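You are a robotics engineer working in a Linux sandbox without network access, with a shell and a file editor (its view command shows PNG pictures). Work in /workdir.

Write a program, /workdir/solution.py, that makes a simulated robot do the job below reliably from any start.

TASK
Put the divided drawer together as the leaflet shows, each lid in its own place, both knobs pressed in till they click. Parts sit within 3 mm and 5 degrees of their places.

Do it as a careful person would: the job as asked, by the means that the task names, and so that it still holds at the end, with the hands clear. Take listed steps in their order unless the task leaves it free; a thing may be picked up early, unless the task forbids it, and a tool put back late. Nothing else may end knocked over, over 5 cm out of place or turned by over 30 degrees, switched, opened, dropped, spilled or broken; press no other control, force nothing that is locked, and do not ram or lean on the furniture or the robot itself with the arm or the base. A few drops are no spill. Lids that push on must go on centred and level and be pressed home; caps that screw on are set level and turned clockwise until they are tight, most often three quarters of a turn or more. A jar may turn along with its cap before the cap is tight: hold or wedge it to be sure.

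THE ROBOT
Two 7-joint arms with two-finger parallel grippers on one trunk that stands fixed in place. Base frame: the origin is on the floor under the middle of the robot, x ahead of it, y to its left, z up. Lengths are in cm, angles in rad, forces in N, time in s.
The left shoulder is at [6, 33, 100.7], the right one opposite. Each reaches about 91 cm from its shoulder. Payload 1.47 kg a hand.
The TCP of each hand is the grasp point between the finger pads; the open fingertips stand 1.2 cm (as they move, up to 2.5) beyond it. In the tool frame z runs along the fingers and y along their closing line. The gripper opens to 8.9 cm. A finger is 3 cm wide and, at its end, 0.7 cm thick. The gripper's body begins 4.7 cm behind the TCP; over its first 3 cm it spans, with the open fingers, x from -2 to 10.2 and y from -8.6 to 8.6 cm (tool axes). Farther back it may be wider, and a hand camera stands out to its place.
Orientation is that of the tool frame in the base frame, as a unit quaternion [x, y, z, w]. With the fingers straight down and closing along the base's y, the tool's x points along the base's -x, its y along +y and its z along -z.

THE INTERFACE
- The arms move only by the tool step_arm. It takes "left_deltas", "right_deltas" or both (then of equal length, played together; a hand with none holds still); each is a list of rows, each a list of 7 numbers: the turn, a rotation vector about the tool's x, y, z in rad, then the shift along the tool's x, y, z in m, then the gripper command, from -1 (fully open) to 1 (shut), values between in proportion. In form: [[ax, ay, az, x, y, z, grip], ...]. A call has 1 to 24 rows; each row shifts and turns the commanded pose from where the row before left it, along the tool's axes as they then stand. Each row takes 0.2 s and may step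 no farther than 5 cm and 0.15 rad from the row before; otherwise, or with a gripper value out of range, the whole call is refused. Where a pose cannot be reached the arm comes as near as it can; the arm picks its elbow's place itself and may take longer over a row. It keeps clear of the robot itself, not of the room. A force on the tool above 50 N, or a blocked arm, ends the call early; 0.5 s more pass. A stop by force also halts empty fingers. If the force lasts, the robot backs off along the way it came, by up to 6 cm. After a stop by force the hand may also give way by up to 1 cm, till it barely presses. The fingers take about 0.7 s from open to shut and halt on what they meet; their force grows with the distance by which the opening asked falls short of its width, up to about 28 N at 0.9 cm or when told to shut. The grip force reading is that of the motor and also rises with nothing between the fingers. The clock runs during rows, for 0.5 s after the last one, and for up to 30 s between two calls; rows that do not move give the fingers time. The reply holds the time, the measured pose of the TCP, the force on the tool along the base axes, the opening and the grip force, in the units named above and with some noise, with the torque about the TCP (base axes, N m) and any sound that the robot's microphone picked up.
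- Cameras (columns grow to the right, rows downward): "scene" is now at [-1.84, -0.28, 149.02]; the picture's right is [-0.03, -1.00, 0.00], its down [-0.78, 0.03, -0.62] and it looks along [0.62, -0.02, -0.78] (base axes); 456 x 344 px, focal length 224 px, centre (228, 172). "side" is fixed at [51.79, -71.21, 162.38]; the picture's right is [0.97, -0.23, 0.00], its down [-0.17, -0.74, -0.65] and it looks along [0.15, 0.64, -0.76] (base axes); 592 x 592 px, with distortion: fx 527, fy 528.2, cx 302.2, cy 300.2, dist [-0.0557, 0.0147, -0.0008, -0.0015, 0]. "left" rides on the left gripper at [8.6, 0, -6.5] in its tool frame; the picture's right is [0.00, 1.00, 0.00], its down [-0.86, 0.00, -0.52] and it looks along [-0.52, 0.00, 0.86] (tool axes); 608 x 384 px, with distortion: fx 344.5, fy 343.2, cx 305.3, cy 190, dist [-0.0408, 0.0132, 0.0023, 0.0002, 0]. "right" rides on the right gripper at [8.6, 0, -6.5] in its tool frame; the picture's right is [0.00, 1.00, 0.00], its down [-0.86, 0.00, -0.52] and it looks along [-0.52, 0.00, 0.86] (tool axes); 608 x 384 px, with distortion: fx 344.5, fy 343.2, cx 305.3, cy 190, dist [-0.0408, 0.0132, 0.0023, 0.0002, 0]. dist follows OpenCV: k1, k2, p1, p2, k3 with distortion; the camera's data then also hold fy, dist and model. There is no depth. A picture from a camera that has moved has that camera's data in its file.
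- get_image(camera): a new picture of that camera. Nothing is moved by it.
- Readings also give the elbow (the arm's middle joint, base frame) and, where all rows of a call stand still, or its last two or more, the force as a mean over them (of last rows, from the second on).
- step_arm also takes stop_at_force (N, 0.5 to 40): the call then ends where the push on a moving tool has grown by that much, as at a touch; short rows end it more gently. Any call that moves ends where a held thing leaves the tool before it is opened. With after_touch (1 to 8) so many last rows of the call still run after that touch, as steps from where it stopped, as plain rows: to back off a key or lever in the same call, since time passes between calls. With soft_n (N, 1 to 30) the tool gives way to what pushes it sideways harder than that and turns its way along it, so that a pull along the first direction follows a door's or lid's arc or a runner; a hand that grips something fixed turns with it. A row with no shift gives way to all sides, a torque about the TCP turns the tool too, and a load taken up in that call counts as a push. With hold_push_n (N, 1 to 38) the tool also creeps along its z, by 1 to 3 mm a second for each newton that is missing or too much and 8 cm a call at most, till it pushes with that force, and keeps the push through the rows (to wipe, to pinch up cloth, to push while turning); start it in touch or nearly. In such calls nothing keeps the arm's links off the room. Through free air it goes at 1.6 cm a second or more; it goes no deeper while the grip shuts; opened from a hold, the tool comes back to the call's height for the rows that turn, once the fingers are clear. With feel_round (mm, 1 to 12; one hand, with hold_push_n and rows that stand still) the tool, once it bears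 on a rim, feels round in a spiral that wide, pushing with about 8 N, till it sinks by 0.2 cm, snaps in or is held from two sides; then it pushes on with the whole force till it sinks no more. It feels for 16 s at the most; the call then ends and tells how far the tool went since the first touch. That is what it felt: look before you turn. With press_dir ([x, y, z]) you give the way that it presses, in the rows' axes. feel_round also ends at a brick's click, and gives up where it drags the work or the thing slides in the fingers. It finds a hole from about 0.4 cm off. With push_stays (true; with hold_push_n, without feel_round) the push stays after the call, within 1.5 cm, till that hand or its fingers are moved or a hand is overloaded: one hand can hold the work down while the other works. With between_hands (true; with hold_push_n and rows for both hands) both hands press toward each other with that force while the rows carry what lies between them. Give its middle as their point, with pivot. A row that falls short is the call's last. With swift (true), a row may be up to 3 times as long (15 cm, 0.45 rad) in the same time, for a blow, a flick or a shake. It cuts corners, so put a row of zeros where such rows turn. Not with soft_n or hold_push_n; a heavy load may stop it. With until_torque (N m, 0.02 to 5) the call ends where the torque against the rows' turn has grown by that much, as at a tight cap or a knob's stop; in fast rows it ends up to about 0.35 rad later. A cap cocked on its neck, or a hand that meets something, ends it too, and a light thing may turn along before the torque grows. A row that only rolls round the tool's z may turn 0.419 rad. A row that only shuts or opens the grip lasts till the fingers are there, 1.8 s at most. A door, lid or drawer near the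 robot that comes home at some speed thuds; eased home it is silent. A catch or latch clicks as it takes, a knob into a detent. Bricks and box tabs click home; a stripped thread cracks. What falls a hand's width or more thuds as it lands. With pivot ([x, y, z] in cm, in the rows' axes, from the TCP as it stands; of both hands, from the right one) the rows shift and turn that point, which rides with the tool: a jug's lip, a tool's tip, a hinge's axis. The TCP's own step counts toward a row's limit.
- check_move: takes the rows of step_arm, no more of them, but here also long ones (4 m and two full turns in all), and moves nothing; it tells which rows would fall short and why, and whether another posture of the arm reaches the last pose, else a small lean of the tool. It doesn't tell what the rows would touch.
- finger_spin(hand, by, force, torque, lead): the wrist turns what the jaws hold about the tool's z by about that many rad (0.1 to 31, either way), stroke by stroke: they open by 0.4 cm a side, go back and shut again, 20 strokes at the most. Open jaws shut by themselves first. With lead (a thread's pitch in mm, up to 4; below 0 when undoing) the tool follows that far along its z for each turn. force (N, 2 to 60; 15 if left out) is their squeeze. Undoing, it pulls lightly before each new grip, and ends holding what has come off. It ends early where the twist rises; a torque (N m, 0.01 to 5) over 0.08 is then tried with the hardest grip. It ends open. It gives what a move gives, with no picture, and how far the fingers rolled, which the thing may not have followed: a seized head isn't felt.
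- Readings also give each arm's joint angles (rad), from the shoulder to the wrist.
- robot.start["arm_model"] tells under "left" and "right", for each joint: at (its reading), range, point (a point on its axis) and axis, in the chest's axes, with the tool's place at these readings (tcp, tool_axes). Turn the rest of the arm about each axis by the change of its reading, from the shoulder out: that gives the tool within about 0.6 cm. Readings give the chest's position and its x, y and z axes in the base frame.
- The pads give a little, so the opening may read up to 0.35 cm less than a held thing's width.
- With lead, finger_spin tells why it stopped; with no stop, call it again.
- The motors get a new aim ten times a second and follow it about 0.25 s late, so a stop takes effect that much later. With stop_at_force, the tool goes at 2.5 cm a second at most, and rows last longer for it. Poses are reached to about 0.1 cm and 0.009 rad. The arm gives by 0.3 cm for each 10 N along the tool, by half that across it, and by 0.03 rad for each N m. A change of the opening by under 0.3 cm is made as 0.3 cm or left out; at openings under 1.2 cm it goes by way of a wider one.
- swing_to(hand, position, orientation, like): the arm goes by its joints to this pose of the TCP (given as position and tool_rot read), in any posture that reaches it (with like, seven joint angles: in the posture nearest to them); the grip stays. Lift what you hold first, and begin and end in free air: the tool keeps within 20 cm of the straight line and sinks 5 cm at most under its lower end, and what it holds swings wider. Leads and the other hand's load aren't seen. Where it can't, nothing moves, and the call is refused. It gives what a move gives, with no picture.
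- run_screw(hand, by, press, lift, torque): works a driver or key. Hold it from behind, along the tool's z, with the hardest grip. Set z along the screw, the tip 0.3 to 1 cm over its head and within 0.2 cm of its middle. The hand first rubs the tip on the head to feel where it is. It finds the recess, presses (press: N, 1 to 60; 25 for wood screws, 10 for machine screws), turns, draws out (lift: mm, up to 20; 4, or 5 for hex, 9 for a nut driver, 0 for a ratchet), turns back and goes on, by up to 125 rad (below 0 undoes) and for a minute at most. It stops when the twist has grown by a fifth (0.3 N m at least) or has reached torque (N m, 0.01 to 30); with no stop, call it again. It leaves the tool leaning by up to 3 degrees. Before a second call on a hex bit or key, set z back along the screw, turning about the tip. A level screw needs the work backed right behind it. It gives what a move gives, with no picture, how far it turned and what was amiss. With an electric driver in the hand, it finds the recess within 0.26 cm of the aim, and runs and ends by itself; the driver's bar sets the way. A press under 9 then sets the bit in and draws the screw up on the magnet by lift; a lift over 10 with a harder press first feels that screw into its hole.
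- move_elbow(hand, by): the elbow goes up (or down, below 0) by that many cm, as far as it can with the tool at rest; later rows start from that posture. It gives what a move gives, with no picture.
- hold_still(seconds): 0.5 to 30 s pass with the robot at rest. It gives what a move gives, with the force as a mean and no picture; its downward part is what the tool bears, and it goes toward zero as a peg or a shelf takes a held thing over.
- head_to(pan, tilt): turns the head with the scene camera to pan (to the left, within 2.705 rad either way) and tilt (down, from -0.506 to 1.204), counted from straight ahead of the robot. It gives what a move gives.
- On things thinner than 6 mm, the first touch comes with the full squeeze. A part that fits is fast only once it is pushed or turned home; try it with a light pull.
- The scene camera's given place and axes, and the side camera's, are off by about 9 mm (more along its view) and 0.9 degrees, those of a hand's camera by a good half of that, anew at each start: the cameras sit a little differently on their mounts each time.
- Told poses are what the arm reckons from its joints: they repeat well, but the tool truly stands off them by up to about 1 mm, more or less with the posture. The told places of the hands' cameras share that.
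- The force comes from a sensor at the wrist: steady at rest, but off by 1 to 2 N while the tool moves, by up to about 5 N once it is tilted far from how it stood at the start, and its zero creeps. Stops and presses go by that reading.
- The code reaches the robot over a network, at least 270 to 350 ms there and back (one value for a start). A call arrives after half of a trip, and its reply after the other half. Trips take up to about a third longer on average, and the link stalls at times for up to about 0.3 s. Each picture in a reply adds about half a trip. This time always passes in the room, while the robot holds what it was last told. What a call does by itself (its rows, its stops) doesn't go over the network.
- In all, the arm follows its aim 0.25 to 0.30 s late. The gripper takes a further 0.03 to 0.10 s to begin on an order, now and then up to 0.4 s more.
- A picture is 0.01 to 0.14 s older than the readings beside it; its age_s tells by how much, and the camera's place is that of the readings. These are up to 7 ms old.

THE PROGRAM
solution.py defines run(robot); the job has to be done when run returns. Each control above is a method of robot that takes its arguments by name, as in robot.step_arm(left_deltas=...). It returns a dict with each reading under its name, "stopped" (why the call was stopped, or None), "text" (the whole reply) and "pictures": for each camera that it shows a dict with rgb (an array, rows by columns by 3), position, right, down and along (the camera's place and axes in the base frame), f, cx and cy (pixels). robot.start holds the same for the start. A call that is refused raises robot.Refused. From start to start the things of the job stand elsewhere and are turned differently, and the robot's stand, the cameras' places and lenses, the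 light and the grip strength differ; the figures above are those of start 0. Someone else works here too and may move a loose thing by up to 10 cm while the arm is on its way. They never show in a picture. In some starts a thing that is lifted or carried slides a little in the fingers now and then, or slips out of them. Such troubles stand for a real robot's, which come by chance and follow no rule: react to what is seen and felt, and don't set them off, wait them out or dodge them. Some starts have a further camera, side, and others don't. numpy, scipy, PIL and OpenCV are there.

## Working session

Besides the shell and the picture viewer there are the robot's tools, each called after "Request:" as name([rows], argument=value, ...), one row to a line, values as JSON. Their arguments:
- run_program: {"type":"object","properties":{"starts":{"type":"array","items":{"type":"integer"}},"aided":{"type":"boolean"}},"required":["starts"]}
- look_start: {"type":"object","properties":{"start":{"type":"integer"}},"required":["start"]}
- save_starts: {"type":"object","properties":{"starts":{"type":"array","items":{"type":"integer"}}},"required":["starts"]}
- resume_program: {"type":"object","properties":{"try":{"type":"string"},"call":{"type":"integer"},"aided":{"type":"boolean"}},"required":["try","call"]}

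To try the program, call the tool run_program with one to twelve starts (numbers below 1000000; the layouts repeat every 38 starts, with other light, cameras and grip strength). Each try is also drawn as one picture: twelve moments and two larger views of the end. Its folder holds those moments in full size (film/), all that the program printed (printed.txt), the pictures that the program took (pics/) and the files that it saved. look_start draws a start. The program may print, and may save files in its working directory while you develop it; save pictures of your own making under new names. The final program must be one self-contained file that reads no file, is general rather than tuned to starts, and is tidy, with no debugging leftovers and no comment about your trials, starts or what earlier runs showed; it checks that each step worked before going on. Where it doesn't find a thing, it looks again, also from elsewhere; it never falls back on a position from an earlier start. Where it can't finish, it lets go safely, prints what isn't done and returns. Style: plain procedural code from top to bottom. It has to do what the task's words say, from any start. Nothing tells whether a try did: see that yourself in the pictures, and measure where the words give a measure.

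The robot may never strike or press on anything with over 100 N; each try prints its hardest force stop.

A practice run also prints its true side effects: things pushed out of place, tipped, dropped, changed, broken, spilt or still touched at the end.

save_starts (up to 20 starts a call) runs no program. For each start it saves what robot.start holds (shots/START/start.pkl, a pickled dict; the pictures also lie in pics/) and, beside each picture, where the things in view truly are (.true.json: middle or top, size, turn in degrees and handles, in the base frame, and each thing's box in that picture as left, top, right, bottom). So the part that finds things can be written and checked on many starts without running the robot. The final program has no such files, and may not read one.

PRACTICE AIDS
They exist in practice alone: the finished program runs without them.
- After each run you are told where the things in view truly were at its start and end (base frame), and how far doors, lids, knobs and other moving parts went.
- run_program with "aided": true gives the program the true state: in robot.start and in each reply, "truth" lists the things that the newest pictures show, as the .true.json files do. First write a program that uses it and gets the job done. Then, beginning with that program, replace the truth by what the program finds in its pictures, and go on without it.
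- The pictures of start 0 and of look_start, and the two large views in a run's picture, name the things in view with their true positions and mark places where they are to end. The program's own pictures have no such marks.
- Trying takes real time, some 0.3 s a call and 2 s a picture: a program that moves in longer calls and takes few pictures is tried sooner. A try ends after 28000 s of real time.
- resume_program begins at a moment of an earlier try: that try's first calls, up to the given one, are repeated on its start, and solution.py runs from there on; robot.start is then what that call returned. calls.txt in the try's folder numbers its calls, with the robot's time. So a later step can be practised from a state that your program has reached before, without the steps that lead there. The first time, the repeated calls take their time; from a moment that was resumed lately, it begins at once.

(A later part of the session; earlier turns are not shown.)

```bash
cd /workdir; cat src/70_assembly.py src/90_run.py
```

```text
# ---------------------------------------------------------------- measuring the drawer
# A part that is in the drawer rides on the bottom, and has its "home" in the bottom's frame.

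SIDES, ENDS = ("left side", "right side"), ("front", "back")
CLEAR = WALL_TOP + 1.6
RIMS = dict(back=[], front=[TAIL_TOP, FLOOR], long=[WALL_TOP],
            short=[WALL_TOP, FLOOR + DIVIDER_HEIGHT, FLOOR + DIVIDER_HEIGHT / 2])


def drawer_parts():
    return [job.things["bottom"]] + riders(job.things["bottom"])


def is_placed(thing):
    return thing["parent"] is not None and thing["parent"] is job.things.get("bottom") and not thing.get("astray")


def seat(home, host_names):
    """Where a part belongs, going by the parts that are to hold it."""
    hosts = [job.things[name] for name in host_names]
    if len(hosts) == 1:
        return place(hosts[0]) @ inverse(hosts[0]["home"]) @ home
    spots = [[apply(inverse(host["home"]), home[:3, 3])[0], 0, host["model"]["high"][2]] for host in hosts]
    meant = np.array([apply(host["home"], spot) for host, spot in zip(hosts, spots)])
    found = np.array([apply(place(host), spot) for host, spot in zip(hosts, spots)])
    angles = [np.degrees(np.arctan2(*(pair[1] - pair[0])[1::-1])) for pair in (meant, found)]
    return shift(*found.mean(0)) @ turn(z=angles[1] - angles[0]) @ shift(*-meant.mean(0)) @ home


def drawer_play():
    bottom, *parts = drawer_parts()
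    bottom["rest"] = level(bottom["T"], TABLE)
    return [(bottom, [0.5, 0.5, 0.15, 0.15, 0.15, 1.5])] + [(part, [0.12, 0.12, 0.02, 0.15, 0.05, 0.4]) for part in parts]


def drawer_support():
    parts = drawer_parts()
    return sum(part["support"] * part["seen"] for part in parts) / (sum(part["seen"] for part in parts) + 10)


def drawer_views(hand, away):
    """Looks at the drawer from one side after the other."""
    centre = apply(job.things["bottom"]["T"], [MIDDLE, 0, 4])
    for yaw, lean in ((0, -15), (50, 5), (-50, -20), (0, 15)):
        yield from look_at(hand, centre, away, bearing(hand, centre) / 2 + yaw, lean)


def find_drawer():
    """Finds the drawer anew by the tops of its boards, in case it has been shifted."""
    bottom, *parts = drawer_parts()
    last, boards = level(bottom["T"], TABLE), [part for part in parts if is_board(part)]
    outlines = [face_outline(board["model"], board["T"], 8) for board in boards[:6]]
    outlines += [face_outline(bottom["model"])] * (len(boards) < 3)
    for view in drawer_views(nearer_hand(last[:3, 3]), 38):
        spots, yaws = around(last[:3, 3], 11, TABLE, 0.3), heading(last) + np.arange(-18, 19, 1.5)
        for _, bottom["T"] in search(view, outlines, spots, yaws, count=2):
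            refine([view], drawer_parts(), drawer_play(), (6, 4, 3, 2))
            note("find drawer", _, tw(inverse(last) @ bottom["T"]), drawer_support())
            if drawer_support() > (0.55 if distance(bottom["T"], last) < 1 else 0.7):
                return
        bottom["T"] = last
    raise Setback("the drawer was not found")


def sighting_pose(hand, target, spot):
    """A pose over the drawer, turned like the target, from which the camera sees the spot past the held part."""
    aside = np.sign(target[:3, 1] @ (SHOULDERS[hand] - target[:3, 3]))
    T = lifted(hand, target, CLEAR)
    eye, ray = apply(T, CAMERA_MOUNT[:3, 3]), T[:3, :3] @ [-0.4, -0.3 * aside, 1]
    T = shift(*(spot - eye - ray * (spot - eye)[2] / ray[2])) @ T
    T[0, 3] = max(T[0, 3], min(target[0, 3], job.things["holder"]["T"][0, 3] - 2))
    return lifted(hand, T, CLEAR)


def sight(hand, goal, spots):
    """Measures the drawer and the held part together, with the tool turned as it will be at the goal.

    Most errors of the camera and the arm then cancel.
    """
    thing, views = held_by(hand), []
    spots = sorted(apply(goal, spots), key=lambda spot: np.linalg.norm(spot - tool(hand)[:3, 3]))
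    for _ in range(8):
        travel(hand, sighting_pose(hand, goal @ inverse(thing["T"]), spots[len(views)]), CLEAR, rest=3)
        views.append(look(hand))
        if follow_slide(views[-1], thing):
            views = []
        if len(views) == len(spots):
            break
    else:
        raise Setback(f"the {thing['name']} keeps sliding in the fingers")
    before = [part["T"] for part in drawer_parts() + [thing]]
    free = [(thing, play_of(thing)), (job.mounts[hand], [0.003] * 3 + [0.005, 0.005, 0.1])]
    refine(views, drawer_parts() + [thing], drawer_play() + free, (9, 5, 3, 2))
    note("  sight", drawer_support(), tw(inverse(before[0]) @ drawer_parts()[0]["T"]), "held", tw(inverse(before[-1]) @ thing["T"]), thing["support"])
    if drawer_support() < (0.55 if len(drawer_parts()) > 1 else 0.38):
        raise Setback("the drawer is not where it was")


def is_home(thing, hosts):
    """Whether each end of the thing's top was seen at its place, going by the nearest part that holds it."""
    low, high = thing["model"]["low"], thing["model"]["high"]
    allowed = [0.9 if "knob" in thing["name"] else 0.3 if thing["name"] == "back" else 0.5, 0.45, 0.3]
    offsets = []
    for end in np.array([[low[0], 0, high[2]], [high[0], 0, high[2]]]):
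        host = min(hosts, key=lambda name: np.linalg.norm(job.things[name]["home"][:3, 3] - apply(thing["home"], end)))
        offsets.append(apply(inverse(seat(thing["home"], [host])) @ place(thing), end) - end)
    note("  inspect", thing["name"], np.round(offsets[0], 2), np.round(offsets[1], 2), thing["support"], thing["seen"], drawer_support(), tw(job.things["bottom"]["T"])[[0, 1, 5]])
    return thing["support"] > 0.55 and (np.abs(offsets) < allowed).all()


def inspect(hand, thing, hosts):
    """Checks on a part that was just put in; if it is not at home, it counts as astray."""
    views = []
    spread = [0.1, 0.1, 0.4, 0.3, 1, 0.5] if is_board(thing) else [0.3, 0.3, 0.02, 0.3, 0.3, 2]
    for view in itertools.islice(drawer_views(hand, 30), 3):
        views.append(view)
        thing["T"] = thing["rest"] = inverse(place(thing["parent"])) @ seat(thing["home"], hosts)
        free = [entry for entry in drawer_play() if entry[0] is not thing] + [(thing, spread)]
        refine(views, drawer_parts(), free, (9, 5, 3, 2))
        if is_home(thing, hosts):
            thing["rest"] = thing["home"]
            return
    del thing["rest"]
    thing["astray"], thing["missing"] = True, thing["support"] < 0.55
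    raise Setback(f"the {thing['name']} does not sit in its place")


# ---------------------------------------------------------------- closing the joints

def load(hand):
    """The force and the torque (N cm) on the tool, along the base's axes."""
    return np.r_[force(hand), 100 * np.array(job.reading[hand + "_wrist_torque"])]


def hover(hand, goal):
    """Brings the held part to the goal in free air, and makes sure that it has not slid on the way."""
    thing = held_by(hand)
    for _ in range(3):
        travel(hand, goal @ inverse(thing["T"]), CLEAR, rest=3)
        if not follow_slide(look(hand), thing):
            return
    raise Setback(f"the {thing['name']} keeps sliding in the fingers")


def slide_on(hand, goal):
    """Stands a side on the table next to the bottom and slides its groove over the bottom's tongue."""
    thing = held_by(hand)
    inward = -np.sign(thing["home"][1, 3]) * goal[:3, 1] * [1, 1, 0]
    goal = goal @ shift(x=-0.12)
    hover(hand, shift(*(-0.9 * inward + [0, 0, 1.0])) @ goal)
    target = goal @ inverse(thing["T"])
    if not touch(hand, [0, 0, -1.9], 7) or tool(hand)[2, 3] - target[2, 3] > 0.8:
        raise Setback(f"the {thing['name']} does not stand on the table")
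    note("  on table", tw(inverse(target) @ tool(hand)), load(hand))
    nudge(hand, 1.2 * inward, 0.93 * inward, pace=0.12)
    note("  slid", tw(inverse(target) @ tool(hand)), load(hand))


def sweep(hand, goal, push, tries):
    """Rubs a board that rests on a rim to and fro, across and then along, so that it drops in.

    If it bears on one end only, that end is swung about the other one.
    """
    start, half, width = tool(hand), held_by(hand)["model"]["high"][0], 0.24 + 0.07 * tries
    bears = apply(inverse(goal), start[:3, 3])[0] - push[3:] @ goal[:3, 1] / max(push[2], 1.0)
    note("    bears", bears)
    if abs(bears) > 0.45 * half:
        pivot = goal @ shift(x=-np.sign(bears) * half)
        across = [pivot @ turn(z=np.degrees(side * width / (2 * half))) @ inverse(pivot) @ start for side in (1, -1)]
    else:
        across = [shift(*(side * width * goal[:3, 1])) @ start for side in (1, -1)]
    along = [shift(*(side * width * goal[:3, 0])) @ start for side in (1, -1)]
    if tries % 3 == 2:
        way = [start, across[0], along[0], across[1], along[1], across[0], start]
    else:
        way = [start, across[0], start, across[1], start, along[0], start, along[1], start]
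    play(hand, [between(a, b, share) for a, b in zip(way, way[1:]) for share in (0.5, 1)], rest=3)


def start_tail(hand, goal, side, free):
    """Starts one of the back's tails in its slot.

    The loose side would follow any rubbing along the back, so a tail that catches is lifted and aimed anew.
    """
    thing, end = held_by(hand), np.sign(side["home"][1, 3])
    shoulder = np.array([end * INNER_WIDTH / 2, 0, 0])
    mouth = apply(seat(thing["home"], [side["name"]]), shoulder + [0, 0, WALL_TOP - FLOOR])
    along, across = -end * goal[:3, 0], goal[:3, 1]

    def caught():
        push = load(hand) - free
        note("  tail", side["name"], apply(inverse(goal), apply(place(thing), shoulder)) - apply(inverse(goal), mouth), push)
        return -end * push[3:] @ across > 13

    for play_, aside in ((0.1, 0), (0.24, 0), (0, 0), (0.1, 0.15), (0.1, -0.15), (0.36, 0), (-0.12, 0), (0.24, 0.15), (0.24, -0.15)):
        for height in [0.35] + list(np.arange(0.12, -0.55, -0.13)):
            aim = mouth + play_ * along + aside * across + [0, 0, height]
            nudge(hand, aim - apply(place(thing), shoulder), rest=3)
            if height < 0.3 and caught():
                nudge(hand, 0.22 * across, -0.22 * across, [0, 0, 0], pace=0.11, rest=3)
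                if caught():
                    break
        else:
            return
        nudge(hand, [0, 0, 0.3], rest=0)
    raise Setback(f"the back does not go into the {side['name']}")


def start_back(hand, goal):
    """Slants the back a little, so that its tails enter one after the other. Returns the load in free air."""
    sides = sorted((job.things[name] for name in SIDES), key=lambda side: -abs(apply(side["T"], [INNER_DEPTH / 2, 0, 0])[1]))
    slant = 2.2 * np.sign(sides[0]["home"][1, 3])
    hover(hand, goal @ shift(z=WALL_TOP - FLOOR + 1.3) @ turn(y=slant))
    free = load(hand)
    for side in sides:
        start_tail(hand, goal, side, free)
    here = inverse(goal) @ place(held_by(hand))
    move(hand, goal @ shift(here[0, 3] / 2, 0, here[2, 3]) @ inverse(held_by(hand)["T"]), pace=0.1, rest=3)
    return free


def slide_down(hand, goal):
    """Lowers a board into its grooves, in short steps where its foot passes a rim.

    A few newtons on one end would turn a long board in the fingers, so each step is felt at rest.
    """
    thing = held_by(hand)
    rises = [rim - thing["home"][2, 3] for rim in RIMS[thing["name"].split()[0]]]
    if thing["name"] == "back":
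        free = start_back(hand, goal)
    elif thing["name"] == "front":
        hover(hand, shift(*(-0.25 * goal[:3, 1] + [0, 0, WALL_TOP + 0.7])) @ goal)
        free, above = load(hand), shift(z=rises[0] + 0.5) @ goal @ inverse(thing["T"])
        go(hand, shift(*(-0.25 * goal[:3, 1])) @ above, above, pace=0.2, rest=3, stop_at_force=6)
    else:
        hover(hand, shift(z=rises[0] + 0.8) @ goal)
        free = load(hand)
    note("  over", tw(inverse(goal) @ place(thing)))
    stuck_at, tries = np.inf, 0
    for _ in range(80):
        height, push = place(thing)[2, 3] - goal[2, 3], load(hand) - free
        if push[2] > 2 or np.linalg.norm(push[3:5]) > 14: note("  step", tw(inverse(goal) @ place(thing)), push)
        if push[2] < 3.5 and np.linalg.norm(push[3:5]) < 17:
            rise = max([rise for rise in rises if rise < height + 0.5] + [0])
            if height > rise + 1.1:
                if touch(hand, [0, 0, rise + 0.7 - height], 5, pace=0.25):
                    rises.append(place(thing)[2, 3] - goal[2, 3])
                play(hand, [], rest=2)
            else:
                nudge(hand, [0, 0, -0.17], rest=3)
            continue
        tries, stuck_at = tries + 1 if stuck_at - height < 0.3 else 0, height
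        if height < 0.3 or height < 0.85 and tries == 2:
            return
        if tries == 6:
            break
        if tries == 0 and follow_slide(look(hand), thing):
            nudge(hand, [0, 0, 0.3], rest=3)
            continue
        if tries >= 2 and thing["name"] == "front" and height < FLOOR + 0.3:
            nudge(hand, -0.2 * goal[:3, 1], rest=0)
        sweep(hand, goal, push, tries)
    raise Setback(f"the {thing['name']} does not go down its grooves")


def set_lid(hand, goal):
    thing = held_by(hand)
    hover(hand, shift(z=1.6) @ goal)
    landed = touch(hand, [0, 0, -2.3], 5)
    follow_slide(look(hand), thing)
    note("  lid", tw(inverse(goal) @ place(thing)), load(hand))
    if not landed or place(thing)[2, 3] > goal[2, 3] + 0.35:
        raise Setback(f"the {thing['name']} does not go into its cell")


def push_drawer_back(behind):
    """Pushes the drawer by its front till that stands so far behind the knobs' holder, to make room for the knobs.

    That also brings the front up against the bottom.
    """
    bottom, front = job.things["bottom"], job.things["front"]
    goal = job.things["holder"]["T"][0, 3] + behind
    for _ in range(4):
        way = goal - place(front)[0, 3]
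        if way < 1.5:
            return
        start = pinch(4.5, apply(place(front), [0, -FRONT_WALL / 2 - 2.8, 3.3]), heading(bottom["T"]), 12)
        hand = nearer_hand(start[:3, 3])
        set_opening(hand, 4.5)
        travel(hand, start, rest=0)
        nudge(hand, [way + 1.3, 0, 0], pace=0.4, stop_at_force=12)
        bottom["T"] = shift(x=tool(hand)[0, 3] - start[0, 3] - 1.3) @ bottom["T"]
        nudge(hand, [-1.5, 0, 0], [-1.5, 0, 6], pace=0.8, rest=0)
        set_opening(hand, OPEN)
        find_drawer()
    raise Setback("the drawer does not slide back")


def set_knob(hand, goal):
    """Feels a knob's peg into its hole in short steps, since a few newtons push the drawer away.

    Where the peg catches, it is aimed anew the way that the hole's rim pushes it.
    """
    knob = held_by(hand)

    def feel(*aim):
        move(hand, goal @ shift(*aim) @ inverse(knob["T"]), pace=0.2, rest=3)
        return force(hand) @ goal[:3, :3]

    hover(hand, goal @ shift(-2.0))
    depth, end, aim = -1.5, -0.55, np.array([0, 0.07])
    free, blind = feel(depth, *aim), [(0, 0.15), (0, -0.3), (0.15, 0.15), (-0.3, 0), (0.15, 0.15)]
    while depth < end and blind:
        depth += 0.2
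        push = feel(depth, *aim) - free
        note("  knob", depth, aim, tw(inverse(goal) @ place(knob))[:3], push)
        if -push[0] > 1.6:
            guide = np.linalg.norm(push[1:])
            aim = aim + (0.11 * push[1:] / guide if guide > 0.9 else blind[0])
            depth, end, blind = depth - 0.2, max(end, depth + 0.3), blind[1:]
            feel(depth - 0.05, *aim)
        else:
            aim = aim + 0.03 * push[1:]
    grasped = depth >= end and (feel(depth, aim[0] - 0.23, aim[1]) - feel(depth, aim[0] + 0.23, aim[1]))[1]
    note("  wiggle", grasped)
    if grasped < 1.4:
        nudge(hand, -2.2 * goal[:3, 0], pace=0.3, rest=0)
        raise Setback(f"the {knob['name']} misses its hole")
    feel(depth + 0.75, *aim)
    note("  pushed", force(hand) @ goal[:3, :3] - free)
    job.things["bottom"]["T"] = shift(*((depth + 0.8) * goal[:3, 0])) @ job.things["bottom"]["T"]


def press_knob(knob):
    """Squeezes a knob till it clicks, with one finger on its head and the other inside the drawer.

    The fingers close a little behind its middle, so that they never draw the front off the bottom.
    """
    span = KNOB_COLLAR - KNOB_END + FRONT_WALL
    tips = apply(seat(knob["home"], ["front"]), [KNOB_END + span / 2 + 0.25, 0, -1.0])
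    yaw = heading(job.things["bottom"]["T"])
    hand, target = max(((hand, pinch(span, tips, yaw + side)) for hand in free_hands() for side in (90, -90)),
                       key=lambda option: min(reach_left(*option), 8) + (option[0] == job.busy))
    set_opening(hand, span + 2.6)
    travel(hand, target)
    heard = []
    for width in (span + 0.8, span + 0.3, 0):
        set_opening(hand, width)
        heard.append(job.reading.get("heard"))
        play(hand, [], rest=3)
        heard.append(job.reading.get("heard"))
        note("  squeeze", width, opening(hand), job.reading[hand + "_grasp_force"], force(hand), str(heard))
    set_opening(hand, span + 1.4)
    nudge(hand, [0, 0, 6], pace=1, rest=0)
    set_opening(hand, OPEN)
    if not any(sound in str(heard) for sound in ("snap", "click")):
        raise Setback(f"the {knob['name']} has not clicked")


# ---------------------------------------------------------------- putting the parts in

def steps():
    """The leaflet's steps 2 to 7: the parts, their homes in the drawer and the parts that hold them."""
    yield ["left side"], [shift(MIDDLE, (INNER_WIDTH + WALL) / 2)], ["bottom"]
    yield ["right side"], [shift(MIDDLE, -(INNER_WIDTH + WALL) / 2)], ["bottom"]
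    yield ["back"], [shift(MIDDLE + (INNER_DEPTH + WALL) / 2, 0, FLOOR) @ turn(z=90)], SIDES
    yield ["front"], [shift(MIDDLE - (INNER_DEPTH + FRONT_WALL) / 2) @ turn(z=-90)], SIDES
    yield (["long divider 1", "long divider 2"],
           [shift(MIDDLE + x, 0, FLOOR) @ turn(z=yaw) for x in ROWS for yaw in (90, -90)], SIDES)
    for k, y in enumerate(COLUMNS[::-1]):
        yield [f"short divider {k + 1}"], [shift(MIDDLE, y, FLOOR) @ turn(z=yaw) for yaw in (0, 180)], ENDS
    for name, y in (("maple lid", 0), ("walnut lid", PITCH), ("cherry lid", -PITCH)):
        yield [name], [shift(MIDDLE, y, FLOOR + DIVIDER_HEIGHT - LID_PLUG) @ turn(z=yaw) for yaw in range(0, 360, 90)], SIDES


def fetch(things, homes, hosts):
    """Takes the handiest of the parts, and gives it the handiest of the homes that are still free."""
    homes = [home for home in homes if all(distance(home, part["home"]) > 1 for part in drawer_parts() if is_placed(part))]
    goals = [seat(home, hosts) for home in homes]
    things = [thing for thing in things if thing.get("astray") or thing.get("missing") or thing["parent"] is None] or things
    for thing in things:
        thing["goals"] = goals
        find_part(thing)
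    for _ in range(2):
        plans = [(plan, thing) for thing in things for plan in [plan_grasp(thing, goals, 7)] if plan]
        if plans:
            break
        if "knob" in things[0]["name"]:
            push_drawer_back(10)
            raise Setback(f"there is no room at the {things[0]['name']}")
        set_aside(things[0], goals)
    if not plans:
        raise Setback(f"the {things[0]['name']} is out of reach")
    (_, hand, grasp, goal), thing = min(plans, key=lambda entry: entry[0][0])
    thing["home"] = next(home for home, other in zip(homes, goals) if other is goal)
    note("PUT", thing["name"], hand, _, tw(grasp), tw(thing["home"]))
    if job.busy == hand:
        park(hand)
    take(hand, thing, grasp)
    thing["ready"] = True
    return thing


def put_in(names, homes, hosts):
    """Puts one of the named parts in its place and returns it. It may be in a hand from an earlier try."""
    clear_hands(names)
    things = [job.things[name] for name in names if not is_placed(job.things[name])]
    thing = next((thing for thing in things if thing["parent"] in HANDS), None) or fetch(things, homes, hosts)
    hand, name, low, high = thing["parent"], thing["name"], thing["model"]["low"], thing["model"]["high"]
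    if "side" in name:
        spots, close = [[0, 0, FLOOR]], slide_on
    elif "lid" in name:
        spots, close = [[0, 0, 0]], set_lid
    elif "knob" in name:
        spots, close = [[KNOB_TIP, 0, WALL_TOP - HOLE_HEIGHT]], set_knob
    else:
        spots, close = [[low[0], 0, high[2]], [high[0], 0, high[2]]], slide_down
    sight(hand, seat(thing["home"], hosts), spots)
    thing["ready"] = "knob" in name
    close(hand, seat(thing["home"], hosts))
    let_go(hand, job.things["bottom"])
    inspect(hand, thing, hosts)
    return thing


def open_steps():
    return [step for step in steps() if not all(is_placed(job.things[name]) for name in step[0])]


def put_next():
    put_in(*open_steps()[0])


# ---------------------------------------------------------------- the job

def begin(robot):
    job.__dict__.clear()
    job.robot, job.reading, job.busy = robot, robot.start, None
    job.grips = {hand: -1.0 for hand in HANDS}
    job.mounts = {hand: dict(body("mount", None, np.eye(4)), rest=np.eye(4)) for hand in HANDS}
    job.offsets = {hand: [] for hand in HANDS}
    job.models, job.grippers, job.things = make_models(), {}, {}


def back_off():
    """Lifts the hands slowly out of what they were doing, sees if they still hold their parts, and parks them."""
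    for hand in sorted(HANDS, key=lambda hand: hand != job.busy):
        if hand != job.busy and distance(tool(hand), parking(hand)) < 3:
            continue
        thing, start = held_by(hand), tool(hand)
        nudge(hand, [0, 0, max(0, TABLE + 12 - lowest(hand, start))], pace=0.5, rest=3, stop_at_force=20)
        if thing and opening(hand) < 0.3:
            thing["T"], thing["parent"], thing["missing"] = start @ thing["T"], None, True
        park(hand)
        if not held_by(hand):
            set_opening(hand, OPEN)


def recover():
    """Takes up what has fallen and finds the drawer anew. Its sides are checked too, until the back holds them."""
    back_off()
    for thing in job.things.values():
        if thing["parent"] is None:
            find_part(thing)
    if "home" not in job.things.get("bottom", {}):
        return
    if len(drawer_parts()) == 1:
        return lay_bottom()
    find_drawer()
    for name in SIDES:
        if is_placed(job.things[name]) and not is_placed(job.things["back"]):
            inspect(nearer_hand(place(job.things[name])[:3, 3]), job.things[name], ["bottom"])


def insist(step, *arguments):
    """Does a step; after a setback, backs off, finds the drawer anew and tries again."""
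    for attempt in range(8):
        try:
            if attempt:
                recover()
            return step(*arguments)
        except Setback as setback:
            note("SETBACK", setback)
            trouble = setback
    raise trouble


def give_up(trouble):
    left = [name for name, thing in job.things.items() if name not in ("bottom", "holder", "leaflet") and "rack" not in name
            and (not is_placed(thing) or "knob" in name and not thing.get("clicked"))]
    print(f"Not finished: {trouble}. Not in place: {', '.join(left) or 'all parts'}.")
    try:
        back_off()
        clear_hands()
        back_off()
    except (Setback, job.robot.Refused) as setback:
        print(f"The hands could not be cleared: {setback}.")


def build():
    for hand in HANDS:
        insist(unwind, hand)
    for hand in HANDS:
        insist(find_rack, hand)
    insist(find_leaflet)
    for hand in HANDS:
        insist(calibrate, hand)
    insist(measure_leaflet)
    insist(find_loose_parts)
    checkpoint("survey")
    insist(lay_bottom)
    checkpoint("bottom")
    finish()


def finish():
    for _ in range(20):
        if open_steps():
            insist(put_next)
            checkpoint(f"s{len(drawer_parts()) - 2}")
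    if open_steps():
        raise Setback("the sides do not stay on the bottom")
    insist(push_drawer_back, 6)
    face = MIDDLE - INNER_DEPTH / 2 - FRONT_WALL
    for _ in KNOBS:
        knob = insist(put_in, KNOBS, [shift(face - KNOB_COLLAR, y, HOLE_HEIGHT) for y in (PITCH, -PITCH)], ["front"])
        insist(press_knob, knob)
        knob["clicked"] = True
        checkpoint(f"s{len(drawer_parts()) - 2}")
    insist(back_off)


def run(robot):
    begin(robot)
    try:
        build()
        print("The drawer is put together.")
    except (Setback, robot.Refused) as trouble:
        give_up(trouble)
```

```bash
cd /workdir; cat src/65_recovery.py
```

```text
# ---------------------------------------------------------------- finding what has fallen
# A fallen part may lie any way on anything. A guess at how it lies is a row of six numbers:
# x, y, the height of its lowest corner over the table, and its yaw, pitch and roll.

DIRECTIONS = 12


def fresh_edges(view, known):
    """For each direction, a sharp and a blunt map of the edges that no known thing accounts for."""
    (gx, gy), covered = view["slopes"], covered_mask(view, []) > 0
    pixels, normals = (np.vstack(part) for part in zip(*[edge_points(view, thing, known)[1:] for thing in known]))
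    columns, rows = np.round(pixels).astype(int).T
    sharp, blunt = [], []
    for angle in np.arange(DIRECTIONS) * np.pi / DIRECTIONS:
        c, s = np.cos(angle), np.sin(angle)
        across, lengthwise = np.linalg.norm(gx * c + gy * s, axis=2), np.linalg.norm(gx * s - gy * c, axis=2)
        crest = across >= cv2.dilate(across, stroke_kernel(c, s, 1))
        old = np.zeros_like(across)
        old[rows, columns] = np.abs(normals @ [c, s]) > 0.9
        edges = np.clip((across - 2 * lengthwise) / (4 * view["noise"]) - 0.3, 0, 1) * crest
        edges = cv2.dilate(edges * (1 - 0.75 * cv2.dilate(old, np.ones((5, 5)))), stroke_kernel(c, s, 1))
        edges = cv2.filter2D(edges, -1, stroke_kernel(-s, c, 4) / stroke_kernel(-s, c, 4).sum())
        for maps, reach in ((sharp, 2), (blunt, 9)):
            spread = np.max([cv2.dilate(edges, stroke_kernel(c, s, k)) * (1 - k / (reach + 1)) for k in range(reach)], 0)
            maps.append(np.pad(np.where(covered, 0.25, spread)[3:-3, 3:-3], 3, constant_values=0.25))
    return np.array(sharp), np.array(blunt)


def stroke_kernel(dx, dy, reach):
    kernel = np.zeros((2 * reach + 1, 2 * reach + 1), np.uint8)
    for k in np.arange(-reach, reach + 0.1, 0.5):
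        kernel[reach + round(k * dy), reach + round(k * dx)] = 1
    return kernel


def guessed_poses(guesses, half):
    axes = Rotation.from_euler("ZYX", guesses[:, 3:], degrees=True).as_matrix()
    return axes, np.c_[guesses[:, :2], TABLE + np.abs(guesses[:, 2]) + np.abs(axes[:, 2]) @ half]


def outline_scores(views, maps, half, axes, middles):
    """How well the edges of a block with these half sizes lie on the maps' edges, at each of many poses."""
    kinds = [(axis, np.insert(signs, axis, 0)) for axis in np.flatnonzero(half > 1) for signs in itertools.product((-1, 1), repeat=2)]
    signs = np.array([sign for _, sign in kinds])
    points = np.array([(sign + np.outer(np.linspace(-0.85, 0.85, 6), np.eye(3)[axis])) * half for axis, sign in kinds])
    weights, total, count = np.array([half[axis] ** 0.3 for axis, _ in kinds]), 0, 0
    for view, edges in zip(views, maps):
        back = inverse(camera_of(view))
        turned, centres = back[:3, :3] @ axes, apply(back, middles)
        pixels = project(view, points.reshape(-1, 3) @ turned.transpose(0, 2, 1) + centres[:, None]).reshape(-1, *points.shape[:2], 2)
        along = pixels[:, :, -1] - pixels[:, :, 0]
        direction = np.round(np.arctan2(along[..., 0], -along[..., 1]) * DIRECTIONS / np.pi).astype(int) % DIRECTIONS
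        pixels = np.clip(pixels + 0.5, 0, np.array(edges.shape[:0:-1]) - 1).astype(int)
        eyes = -(centres[:, None] @ turned)
        seen = (eyes * signs > half * np.abs(signs)).any(2) * weights
        total += (edges[direction[..., None], pixels[..., 1], pixels[..., 0]].mean(2) * seen).sum(1)
        count += seen.sum(1)
    return total / count


def likely_poses(views, sharp, blunt, half, last, radius):
    """Poses of a block that fell near the pose `last`, found by improving many random guesses."""
    random = np.random.default_rng(int(job.reading["time_s"]))

    def scores(guesses, maps):
        return np.concatenate([outline_scores(views, maps, half, *guessed_poses(part, half))
                               for part in np.array_split(guesses, len(guesses) // 2000 + 1)])

    count = 100000
    guesses = random.normal([*last[:2, 3], 0, heading(last), 0, 0], [radius, radius, 3.5, 4 * radius, 12, 0], (count, 6))
    guesses[:, 5] = random.uniform(-90, 90, count)
    on_table, flat = random.random((2, count)) < 0.4
    guesses[on_table, 2] = guesses[flat, 4] = 0
    guesses[flat, 5] = 90 * (random.random(flat.sum()) < 0.7)
    best = scores(guesses, blunt)
    for keep, rounds, maps, pace in ((4000, 12, blunt, 1.0), (800, 40, blunt, 0.6), (150, 120, sharp, 0.3)):
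        guesses = guesses[np.argsort(-best)[:keep]]
        best = scores(guesses, maps)
        for _ in range(rounds):
            steps = pace * random.standard_t(3, guesses.shape) * [3, 0.6, 1, 2, 5, 14] * (random.random(guesses.shape) < 0.4)
            yaws = np.radians(guesses[:, 3:4])
            steps[:, :2] = steps[:, :2] * np.cos(yaws) + steps[:, 1::-1] * [-1, 1] * np.sin(yaws)
            new = scores(guesses + steps, maps)
            guesses, best = guesses + steps * (new > best)[:, None], np.maximum(new, best)
    found = []
    for k in np.argsort(-best):
        T = pose(*[part[0] for part in guessed_poses(guesses[k:k + 1], half)])
        if len(found) < 6 and all(distance(T, other) > 0.7 for other in found):
            found.append(T)
    return found


def fit_block(views, thing, block, known):
    """Fits the thing in each of the ways that it could fill the block, and returns the best of these copies."""
    middle, ahead, copies = bounds_of(thing["model"])[0], place(thing)[:3, 0], []
    for flip in (np.eye(4), turn(x=180), turn(y=180), turn(z=180)):
        copy = body(thing["name"], thing["model"], block @ flip @ shift(*-middle))
        if copy["T"][:3, 0] @ ahead > 0 and copy["T"][2, 2] > -0.6:
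            fit(views, [copy], [copy] + known, [(copy, [0.3, 0.3, 0.3, 3, 1.5, 1.5])], (5, 3, 2))
            copies.append(copy)
    return max(copies, key=lambda copy: copy["seen"] * (copy["support"] - 0.4), default=None)


def spot_fallen(views, thing, radius):
    """A copy of the thing as it lies in the views, or None."""
    (middle, half), last = bounds_of(thing["model"]), place(thing)
    known = [other for other in others(thing) if not other.get("missing") and not chain(other)[1]]
    sharp, blunt = zip(*[fresh_edges(view, known) for view in views])
    straight_down = [level(last, TABLE + z) @ shift(*middle) for z in (0, RACK_FLOOR, FLOOR)]
    found = []
    for block in likely_poses(views, sharp, blunt, half, last, radius) + straight_down + [last @ shift(*middle)]:
        copy = fit_block(views, thing, block, known)
        if copy is None or apply(copy["T"], thing["model"]["corners"])[:, 2].min() < TABLE - 0.4:
            continue
        score = outline_scores(views, sharp, half, copy["T"][None, :3, :3], apply(copy["T"], [middle]))[0]
        note("  fallen?", score, copy["support"], copy["seen"], gap(copy["model"], copy["T"], known), tw(copy["T"]))
        if score > 0.42 and copy["support"] > 0.55 and -0.4 < gap(copy["model"], copy["T"], known):
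            found.append((score + copy["support"], copy))
    return max(found, key=lambda entry: entry[0])[1] if found else None


def spot_knob(views, knob, radius):
    """A copy of the knob as it lies on its side in the views, level or tipped onto its collar, or None."""
    halves = [np.c_[KNOB_PROFILE * [1, side], np.full(len(KNOB_PROFILE), 1.2)] for side in (1, -1)]
    outline = np.vstack([halves[0][::-1], halves[1]])
    steps = np.diff(outline, axis=0)
    outline = (np.vstack([outline[:-1] + share * steps for share in (0.25, 0.75)]),
               np.tile(steps / np.linalg.norm(steps, axis=1, keepdims=True), (2, 1)), [[0, 0, 1.2], [1.4, 0, 1.0]])
    spots, rest, copies = around(place(knob)[:3, 3], 3 * radius, TABLE, 0.2), others(knob), []
    for view in views:
        for _, T in search(view, [outline], spots, np.arange(0, 360, 12), rest, 3, 1.0):
            for lie in (shift(z=KNOB / 2), shift(z=1.35) @ turn(y=16)):
                copy = body(knob["name"], knob["model"], T @ lie)
                fit(views, [copy], [copy] + rest, [(copy, [0.3, 0.3, 0.03, 0.01, 2, 10])], (5, 3, 2))
                note("  knob?", _, copy["support"], copy["seen"], tw(copy["T"]))
                copies += [copy] * bool(copy["support"] > 0.5 and copy["seen"] > 30)
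    return max(copies, key=lambda copy: copy["support"], default=None)


def find_fallen(thing, radius):
    """Looks for a part round the place where it was last known to be. Tells whether it was found."""
    last = place(thing)
    centre = last[:3, 3] * [1, 1, 0] + [0, 0, TABLE + 2]
    hand = nearer_hand(centre)
    views = [view for yaw, lean in ((0, 12), (70, -18), (-70, -18))
             for view in look_at(hand, centre, 28 + 2 * radius, bearing(hand, centre) / 2 + yaw, lean)]
    is_knob = "knob" in thing["name"]
    copy = views and (spot_knob if is_knob else spot_fallen)(views, thing, radius)
    if not copy:
        return False
    note("FOUND", thing["name"], tw(copy["T"]), "from", tw(last))
    T = copy["T"]
    if not thing["parent"] or distance(T, last) > 0.6 or angle_between(T, last) > 4:
        standing = [level(T, z) for z in (TABLE, TABLE + RACK_FLOOR) if abs(T[2, 3] - z) < 0.25 and angle_between(T, level(T, z)) < 2.5]
        thing["T"], thing["parent"] = (standing + [T])[0], None
        thing["fallen"], thing["astray"] = not (standing or is_knob), False
        thing.pop("rest", None)
    return True


# ---------------------------------------------------------------- taking up what has fallen

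def grip_places(thing, step):
    """How far from its middle a board may be gripped, without turning in the fingers by its weight."""
    half = bounds_of(thing["model"])[1]
    most = min(half[0] - 1.3, 290 / np.prod(half))
    return np.linspace(-most, most, 2 * int(most / step) + 1)


def rescue_grasps(hand, thing):
    """Ways to grip a fallen thing. A board may also be taken by its top and its foot, best where hand_over likes it."""
    if not is_board(thing):
        return grasps_of(thing)
    (middle, half), face, grasps = bounds_of(thing["model"]), np.sign(place(thing)[2, 1]), []
    lying, handy = shift(*middle) @ turn(x=-90 * (face or 1)), -3.2 * face * np.sign(SHOULDERS[hand][1])
    for along, yaw, tilt in itertools.product(grip_places(thing, 1.4), (0, 180), (0, 15, 30, -15, -30)):
        corner = 1.55 * np.sin(np.radians(abs(tilt)))
        for depth in (3.0, 1.6):
            tips = middle + [along, 0, half[2] - depth]
            grasps.append((abs(tilt) / 8 + abs(along) / 4 + 3 - depth, pinch(2 * half[1], tips, yaw, tilt)))
        for depth in (2 * half[1] + 0.7, 2 * half[1] - 0.15, min(1.4 * half[1], 0.8)):
            tips = [along, 0, half[1] - depth + corner]
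            grasps.append((4 + abs(tilt) / 8 + abs(along - handy) / 4 + 1.5 / depth, lying @ pinch(2 * half[2], tips, yaw, tilt)))
    return grasps


def plan_rescue(thing, T):
    """The easiest (hand, grasp) to take the thing at the pose T, or None. A little chance keeps tries from repeating."""
    options, random = [], np.random.default_rng(int(job.reading["time_s"]))
    for hand in free_hands():
        for cost, grasp in rescue_grasps(hand, thing):
            target = T @ grasp
            slant = np.degrees(np.arccos(np.clip(-target[2, 2], -1, 1)))
            spare = slant < 55 and min(reach_left(hand, shift(z=z) @ target) for z in (0, 4))
            if spare > 0:
                cost += max(0, 2 - spare) + (slant / 20) ** 2 + abs(roll(hand, target)) / 120 + 0.7 * random.random()
                options.append((cost, hand, grasp))
    for _, hand, grasp in sorted(options, key=lambda option: option[0])[:400]:
        width = width_of(thing, grasp)
        if room(T @ grasp, width + 1.6, [thing]) > 0.1 and room(T @ grasp, width, [thing]) > 0.08:
            return hand, grasp
    return None


def draw_out(thing):
    """Drags a thing that is hemmed in, with the shut fingers, to where it can be gripped."""
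    here, model, rest = place(thing), thing["model"], others(thing)
    middle, half = bounds_of(model)
    top = apply(here, middle) + [0, 0, min(half / (np.abs(here[2, :3]) + 1e-3))]
    contacts = [(tilt / 8 + abs(yaw) / 90, inverse(here) @ pinch(0, top + [0, 0, 0.025 * tilt], yaw, tilt))
                for yaw in range(-90, 91, 30) for tilt in (0, 15, 30)]
    ways = sorted((apply(turn(z=heading(here) + yaw), [1, 0, 0]) for yaw in range(0, 360, 90)), key=lambda way: way[0])
    margin, nearest = min(0, gap(model, here, rest)) - 0.2, min(top[0] - 0.5, job.things["holder"]["T"][0, 3] + 1)
    for length, way in itertools.product((3, 5, 7, 9, 11), ways):
        poses = [here] + line(here, shift(*(length * way)) @ here, 1.0)
        if top[0] + length * way[0] > nearest and all(gap(model, T, rest) > margin for T in poses):
            stroke = plan_stroke(thing, poses, contacts, 0.1, 0)
            if stroke and plan_rescue(thing, poses[-1]):
                note("DRAW OUT", thing["name"], stroke[0], length * way)
                set_opening(stroke[0], 0)
                thing["missing"] = True
                drag(*stroke, poses, 14)
                set_opening(stroke[0], OPEN)
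                thing["T"] = poses[-1]
                return
    raise Setback(f"the {thing['name']} lies where it cannot be gripped")


def plan_hand_over(giver, taker):
    """The pose at which both hands can hold the board, slanted between them, and the taker's grasp."""
    thing, side = held_by(giver), np.sign(SHOULDERS[giver][1])
    hold, (middle, half) = inverse(thing["T"]), bounds_of(thing["model"])
    ahead, giving = 90 + 90 * side * np.sign(hold[1, 2]), [body("gripper", gripper_at(opening(giver) + 1), hold)]
    meetings = [shift(job.things["holder"]["T"][0, 3] + x, -side * y, TABLE + 21) @ turn(z=side * yaw) @ turn(x=side * 45)
                @ turn(z=ahead) for x in (4, 0, -4) for y in (0, 8, 16) for yaw in (45, 30, 15)]
    options = []
    for along, yaw in itertools.product(grip_places(thing, 0.9), (0, 180)):
        grasp = pinch(2 * half[1], middle + [along, 0, half[2] - 2.5], yaw)
        cost = abs(along) + 30 * max(0, 1.2 - gap(gripper_at(2 * half[1] + 2), grasp, giving))
        for meeting in meetings:
            T = meeting @ shift(*(-middle - [(hold[0, 3] + grasp[0, 3]) / 2, 0, 0]))
            options.append((cost + 2 * max(0, 6 - min(reach_left(giver, T @ hold), reach_left(taker, T @ grasp))), T, grasp))
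    return min(options, key=lambda option: option[0])[1:]


def hand_over(giver):
    """Passes a board that is held by its edges to the other hand, which takes it by its faces. Returns that hand."""
    thing, taker = held_by(giver), HANDS[giver == "left"]
    (meeting, grasp), hold = plan_hand_over(giver, taker), inverse(thing["T"])
    note("HAND OVER", giver, tw(meeting), tw(hold), tw(grasp), reach_left(giver, meeting @ hold), reach_left(taker, meeting @ grasp))
    travel(giver, meeting @ hold)
    job.busy, views = None, [look(giver)]
    travel(taker, place(thing) @ grasp @ shift(z=-7))
    before = place(thing)
    refine(views + [look(taker)], [thing], [(thing, [0.4, 0.4, 0.05, 0.5, 0.3, 3])], (12, 8, 5, 3, 2))
    note("  seen", tw(inverse(before) @ place(thing)), thing["support"])
    grip(taker, thing, grasp)
    withdraw(giver)
    park(giver)
    return taker


def put_down(hand):
    """Stands the held part on a free spot, from where it can be taken anew."""
    thing = held_by(hand)
    if is_board(thing) and abs(thing["T"][1, 2]) > 0.5:
        hand = hand_over(hand)
    grasp = inverse(thing["T"])
    for goals in (thing.get("goals"), ()):
        for spot in itertools.chain.from_iterable(free_spots(thing)):
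            if (min(reach_left(hand, shift(z=z) @ spot @ grasp) for z in (0, 4)) > 0.5
                    and room(spot @ grasp, opening(hand) + 1.0) > 0.05 and can_go_on(thing, spot, goals)):
                note("PUT DOWN", thing["name"], hand, tw(spot))
                set_down(hand, spot)
                thing["missing"] = True
                return
    raise Setback(f"there is no spot to set the {thing['name']} down")


def clear_hands(wanted=()):
    """Puts down what the hands hold, unless it is wanted and still sits in the fingers as it was taken."""
    for hand in HANDS:
        thing = held_by(hand)
        if thing and not (thing["name"] in wanted and thing["ready"]):
            put_down(hand)


def search_for(thing):
    if thing["parent"] is job.things["holder"]:
        find_again(thing["parent"], "holder")
    if "lid" in thing["name"]:
        return find_again(thing, "lid", False) or find_fallen(thing, 4) or find_again(thing, "lid")
    return find_fallen(thing, 4) or find_fallen(thing, 8)


def find_part(thing):
    """Looks for a part that is not where it was thought to be, and stands it on the table if it has fallen."""
    for _ in range(6):
        if thing.get("missing"):
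            if not search_for(thing) and thing["parent"] is None:
                raise Setback(f"the {thing['name']} was not found")
            thing["missing"], thing["searched"] = False, True
        if not thing.get("fallen"):
            return
        plan = plan_rescue(thing, place(thing))
        if plan:
            note("STAND UP", thing["name"], plan[0], width_of(thing, plan[1]), tw(plan[1]))
            take(plan[0], thing, plan[1])
            put_down(plan[0])
        else:
            draw_out(thing)
    raise Setback(f"the {thing['name']} could not be stood up")
```

```bash
cd /workdir; cat src/40_arms.py; cat dev/t9.py; cat dev/l.sh
```

```text
# ---------------------------------------------------------------- the arms

HANDS = ("left", "right")
SHOULDERS = dict(left=np.array([6, 33, 100.7]), right=np.array([6, -33, 100.7]))
POSTURE = [0.5, 0.1, -0.3, 1.7, 0, 1, 0]
STRAIGHT_ELBOW = 0.4
DOWN = turn(x=180)
OPEN = 8.86
CAMERA_LEAN = 31.15
TABLE = 74.0

job = types.SimpleNamespace()


class Setback(Exception):
    """A step went wrong; it may be tried again after a new look."""


def tool(hand):
    return pose(Rotation.from_quat(job.reading[hand + "_tool_rot"]).as_matrix(), job.reading[hand + "_position"])


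def tools():
    return {hand: tool(hand) for hand in HANDS}


def opening(hand):
    return job.reading[hand + "_gripper_width"]


def force(hand):
    return np.array(job.reading.get(hand + "_mean force", job.reading[hand + "_ft_force"]))


def place(thing):
    return place_of(thing, tools())


def pointing(yaw=0.0, tilt=0.0):
    """The fingers point down, the camera stands toward `yaw`, and the tips swing toward it by `tilt`."""
    return turn(z=yaw) @ turn(y=-tilt) @ DOWN


def bearing(hand, point):
    offset = np.asarray(point) - SHOULDERS[hand]
    return np.degrees(np.arctan2(offset[1], offset[0]))


def facing(T):
    """The yaw of a tool pose, as `pointing` counts it."""
    return heading(T @ turn(z=90)) + 90


def roll(hand, T):
    """About how far the last joint stands from the middle of its range, in degrees."""
    return wrap(facing(T) - bearing(hand, apply(T, [0, 0, -24.7])))


def reach_left(hand, T):
    """How much farther the arm could stretch at this pose of the tool, with its elbow still a little bent."""
    wrist = inverse(T)[:3] @ np.r_[SHOULDERS[hand], 1] - [0, 0, -24.7]
    span = np.hypot(np.hypot(wrist[0], wrist[1]) - 7.6, wrist[2])
    return min(64.3 - span, span - 14, (150 - abs(roll(hand, T))) / 3)


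def gripper_at(width):
    key = round(2 * width) / 2
    if key not in job.grippers:
        job.grippers[key] = gripper_model(key)
    return job.grippers[key]


def gap(model, T, things):
    """About the least distance between a model at T and the things; below 0 they overlap."""
    least = 5.0
    for thing in things:
        other, relative = thing["model"], inverse(T) @ place(thing)
        for a, b, M in ((model, other, relative), (other, model, inverse(relative))):
            points = apply(M, np.r_[b["corners"], b["points"][::2]])
            points = points[((points > a["low"] - least) & (points < a["high"] + least)).all(1)]
            if len(points):
                least = min(least, -depth_inside(a["faces"], points).max())
    return least


def room(T, width, but=()):
    """The gap between the gripper at T and the table or what stands on it."""
    model = gripper_at(width)
    standing = [thing for thing in job.things.values() if not chain(thing)[1] and all(thing is not b for b in but)]
    return min(gap(model, T, standing), apply(T, model["corners"])[:, 2].min() - TABLE)


def line(start, end, pace):
    count = int(np.ceil(max(distance(start, end) / pace, angle_between(start, end) / min(7.0, 6 * pace), 1e-6)))
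    return [between(start, end, (k + 1) / count) for k in range(count)]


def play(hand, poses, rest=0, **options):
    """Leads the tool from where it is through the poses. Tells why it was stopped, if it was."""
    poses = [tool(hand)] + list(poses)
    twists = [to_twist(inverse(a) @ b) for a, b in zip(poses, poses[1:])] + [np.zeros(6)] * rest
    rows = [[*map(float, twist[3:]), *map(float, twist[:3] / 100), job.grips[hand]] for twist in twists]
    for first in range(0, len(rows), 24):
        job.reading = job.robot.step_arm(**{hand + "_deltas": rows[first:first + 24]}, **options)
        if job.reading["stopped"]:
            if held_by(hand) and "left the tool" in job.reading["stopped"]:
                held_by(hand)["ready"] = False
            return job.reading["stopped"]
    return None


def move(hand, *targets, pace=3.5, rest=0, **options):
    """Straight lines through the targets, `pace` cm a row."""
    starts = (tool(hand),) + targets
    return play(hand, [T for a, b in zip(starts, targets) for T in line(a, b, pace)], rest, **options)


def go(hand, *targets, **options):
    """A move through free air, which must arrive."""
    for _ in range(3):
        stopped = move(hand, *targets, **options)
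        if stopped and (held_by(hand) or "left the tool" not in stopped):
            raise Setback(f"the {hand} arm was stopped: {stopped}")
        targets = targets if stopped else targets[-1:]
        if distance(tool(hand), targets[-1]) < 0.5 and angle_between(tool(hand), targets[-1]) < 1.5:
            return
    raise Setback(f"the {hand} arm does not get there")


def set_opening(hand, width):
    job.grips[hand] = float(np.clip(1 - 2 * width / OPEN, -1, 1))
    play(hand, [], rest=1)


def held_by(hand):
    return next((thing for thing in job.things.values() if thing["parent"] == hand), None)


def free_hands():
    return [hand for hand in HANDS if not held_by(hand)]


def lowest(hand, T):
    """The height of the lowest point of the gripper and what it holds, with the tool at T."""
    corners, thing = gripper_at(opening(hand))["corners"], held_by(hand)
    if thing:
        corners = np.r_[corners, apply(thing["T"], thing["model"]["corners"])]
    return apply(T, corners)[:, 2].min()


def lifted(hand, T, height):
    """T raised until all hangs at least `height` over the table, and drawn in if the arm needs that."""
    T = shift(z=max(0, TABLE + height - lowest(hand, T))) @ T
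    inward = (SHOULDERS[hand] - T[:3, 3]) * [1, 1, 0]
    for _ in range(12):
        if reach_left(hand, T) > 0.5 or np.linalg.norm(inward) < 45:
            break
        T = shift(*(inward / np.linalg.norm(inward))) @ T
    return T


def clear_of_leaflet(hand, poses):
    if "leaflet" not in job.things:
        return True
    leaflet, thing = [job.things["leaflet"]], held_by(hand)
    return all(gap(gripper_at(opening(hand)), T, leaflet) > 1 and (not thing or gap(thing["model"], T @ thing["T"], leaflet) > 1)
               for a, b in zip(poses, poses[1:]) for T in line(a, b, 3.0))


def travel(hand, target, height=10.0, rest=2):
    """Goes up, over everything on the table, and down to the target; the other arm makes way.

    A held part is kept away from the table's near edge.
    """
    other = HANDS[hand == "left"]
    if job.busy == other:
        park(other)
    job.busy = hand
    start, end = lifted(hand, tool(hand), height), lifted(hand, target, height)
    middle = between(start, end, 0.5)
    halfway = (roll(hand, start) + roll(hand, end)) / 2
    if abs(halfway - roll(hand, middle)) > 60:
        middle = pose(pointing(bearing(hand, middle[:3, 3]) + halfway)[:3, :3], middle[:3, 3])
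    if held_by(hand) and distance(start, end) > 12:
        middle[0, 3] = max(start[0, 3], end[0, 3])
    middle = lifted(hand, middle, height)
    for back in (0, 6, 12, 20):
        way = [start, shift(x=-back) @ middle, end]
        if clear_of_leaflet(hand, way):
            break
    way = [T for T in way if distance(T, tool(hand)) > 0.3 or angle_between(T, tool(hand)) > 2]
    if distance(end, target) < 1.5:
        return go(hand, *way, target, rest=rest)
    if way:
        go(hand, *way)
    go(hand, target, pace=1.2, rest=rest, stop_at_force=10)


def parking(hand):
    return shift(32, 1.3 * SHOULDERS[hand][1], 106) @ pointing()


def park(hand):
    """Takes the arm out of the other one's way. A held part is kept over the table."""
    job.busy, bent = hand, job.reading[hand + "_joint angles"][3] > STRAIGHT_ELBOW
    if held_by(hand) and bent:
        x, y, _ = job.things[hand + " rack"]["T"][:3, 3]
        travel(hand, lifted(hand, shift(x - 9, y + SHOULDERS[hand][1] / 4, TABLE) @ pointing(), 12), 12, rest=0)
    else:
        if bent:
            travel(hand, parking(hand), rest=0)
        unwind(hand)
    job.busy = None


def unwind(hand):
    """From any posture to the parking place, with the elbow up and the last joint in the middle of its range."""
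    T = parking(hand)
    if tool(hand)[2, 3] < T[2, 3] - 1:
        move(hand, shift(z=T[2, 3] - tool(hand)[2, 3]) @ tool(hand))
    for _ in range(2):
        try:
            job.reading = job.robot.swing_to(hand=hand, position=T[:3, 3].tolist(), like=POSTURE,
                                             orientation=Rotation.from_matrix(T[:3, :3]).as_quat().tolist())
            return
        except job.robot.Refused:
            move(hand, pose(tool(hand)[:3, :3], T[:3, 3]))
    side = np.sign(job.reading[hand + "_joint angles"][6] * SHOULDERS[hand][1])
    go(hand, pose(pointing(90 * side)[:3, :3], T[:3, 3]), T)


# ---------------------------------------------------------------- looking

def look(hand):
    """A picture from the hand's camera, made ready for fitting.

    The camera's pose is told more finely than the tool's, so the tool's is worked out from it.
    """
    picture = job.robot.get_image(camera=hand)["pictures"][hand]
    fingers = body("fingers", gripper_at(opening(hand))["fingers"], np.eye(4), hand)
    view = make_view(picture, job.mounts[hand], tools(), hand, [fingers])
    job.offsets[hand].append(to_twist(inverse(tool(hand) @ CAMERA_MOUNT) @ view["told"]))
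    view["hands"][hand] = view["told"] @ inverse(CAMERA_MOUNT @ from_twist(np.mean(job.offsets[hand], 0)))
    return view


def viewpoint(hand, target, away, yaw=0.0, lean=0.0):
    """A tool pose whose camera looks down at the target from `away` cm, leaning toward the arm if need be.

    With `lean` above 0 the camera looks toward its own side, below 0 toward the fingers' side.
    """
    axis = apply(turn(z=bearing(hand, target)), [0, -1, 0])
    for extra in (0, 8, -8, 16, -16, 24, -24, 32, 40, 48):
        T = turn(*(extra * axis)) @ pointing(yaw, CAMERA_LEAN + lean)
        camera = T @ CAMERA_MOUNT
        T = shift(*(np.asarray(target) - away * camera[:3, 2] - camera[:3, 3])) @ T
        if reach_left(hand, T) > 1 and room(T, opening(hand)) > 2:
            return T
    return None


def look_at(hand, target, away, yaw=0.0, lean=0.0):
    """A list of one view, or an empty list if the camera cannot get there."""
    T = viewpoint(hand, target, away, yaw, lean)
    if T is None:
        return []
    travel(hand, T)
    return [look(hand)]


def refine(views, targets, free, reaches=(6, 3, 2)):
    """Fits the free bodies; each view may be off by as much as the arm's readings are."""
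    errors = [(view["error"], [0.02] * 3 + [0.04] * 3) for view in views[:-1]]
    return fit(views, targets, list(job.things.values()), list(free) + errors, reaches)


# offline: does every step have a plan in every layout?
exec(open('/workdir/dev/t7.py').read().split("if __name__")[0])
for s in map(int,sys.argv[1:]) if sys.argv[1:] else range(38):
    setup(s); site=drawer_site(); out=[]; t0=time.time()
    for name, y in zip(KNOBS, (2.6, -2.6)): add(name, shift(-1.94, y, 2.74) @ turn(y=-6), job.things["holder"])
    take=lambda *a:None; travel=lambda *a,**k:None; touch=lambda *a,**k:True; set_down=lambda *a:None; find_again=lambda *a:None; park=lambda *a:None
    def note(*a):
        if a[0]=='aside':
            t=job.things[a[1]]; t['T']=from_twist(np.r_[a[3][:3],np.radians(a[3][3:])]); t['parent']=None
            if 'lid' not in a[1] or 'home' in job.things['bottom']: out.append(f"ASIDE{a[1][:3]}:{a[2][0]}({a[3][0]-site[0,3]+38.5:.0f},{a[3][1]-site[1,3]+10.8:.0f},{a[3][5]:.0f})c{a[4]:.1f}")
        if a[0]=='PUT': out.append(f"{a[1][:1]}{a[1].split()[-1][:1]}:{a[2][0]}{a[3]:.0f}")
    for lid in lids():
        if gap(lid["model"], lid["T"], [work_area()]) < 0.3: set_aside(lid)
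    B=job.things['bottom']; B['T']=site; B['home']=np.eye(4)
    def do(names,homes,hosts):
        try:
            t=fetch([job.things[n] for n in names if not is_placed(job.things[n])],homes,hosts); t['astray']=False; t['T'],t['parent']=t['home'],B
        except Setback as e: out.append('FAIL '+str(e))
    while open_steps() and not any("FAIL" in o for o in out): do(*open_steps()[0])
    B['T']=shift(x=5.5)@B['T']@turn(z=2); face = MIDDLE - INNER_DEPTH / 2 - FRONT_WALL
    for _ in KNOBS: do(KNOBS, [shift(face - KNOB_COLLAR, y, HOLE_HEIGHT) for y in (PITCH, -PITCH)], ["front"])
    print(s,f'{time.time()-t0:.0f}s',' '.join(out),flush=True)
#!/bin/bash
# dev/l.sh RUN [from-pattern]
f=$(ls -d /workdir/runs/$1* | head -1)/log.txt
sed -n "/${2:-.}/,\$p" $f | grep -v "spot\|cal \|as much as was asked" | sed 's/  */ /g; s/\[ /[/g' | cut -c1-170
```

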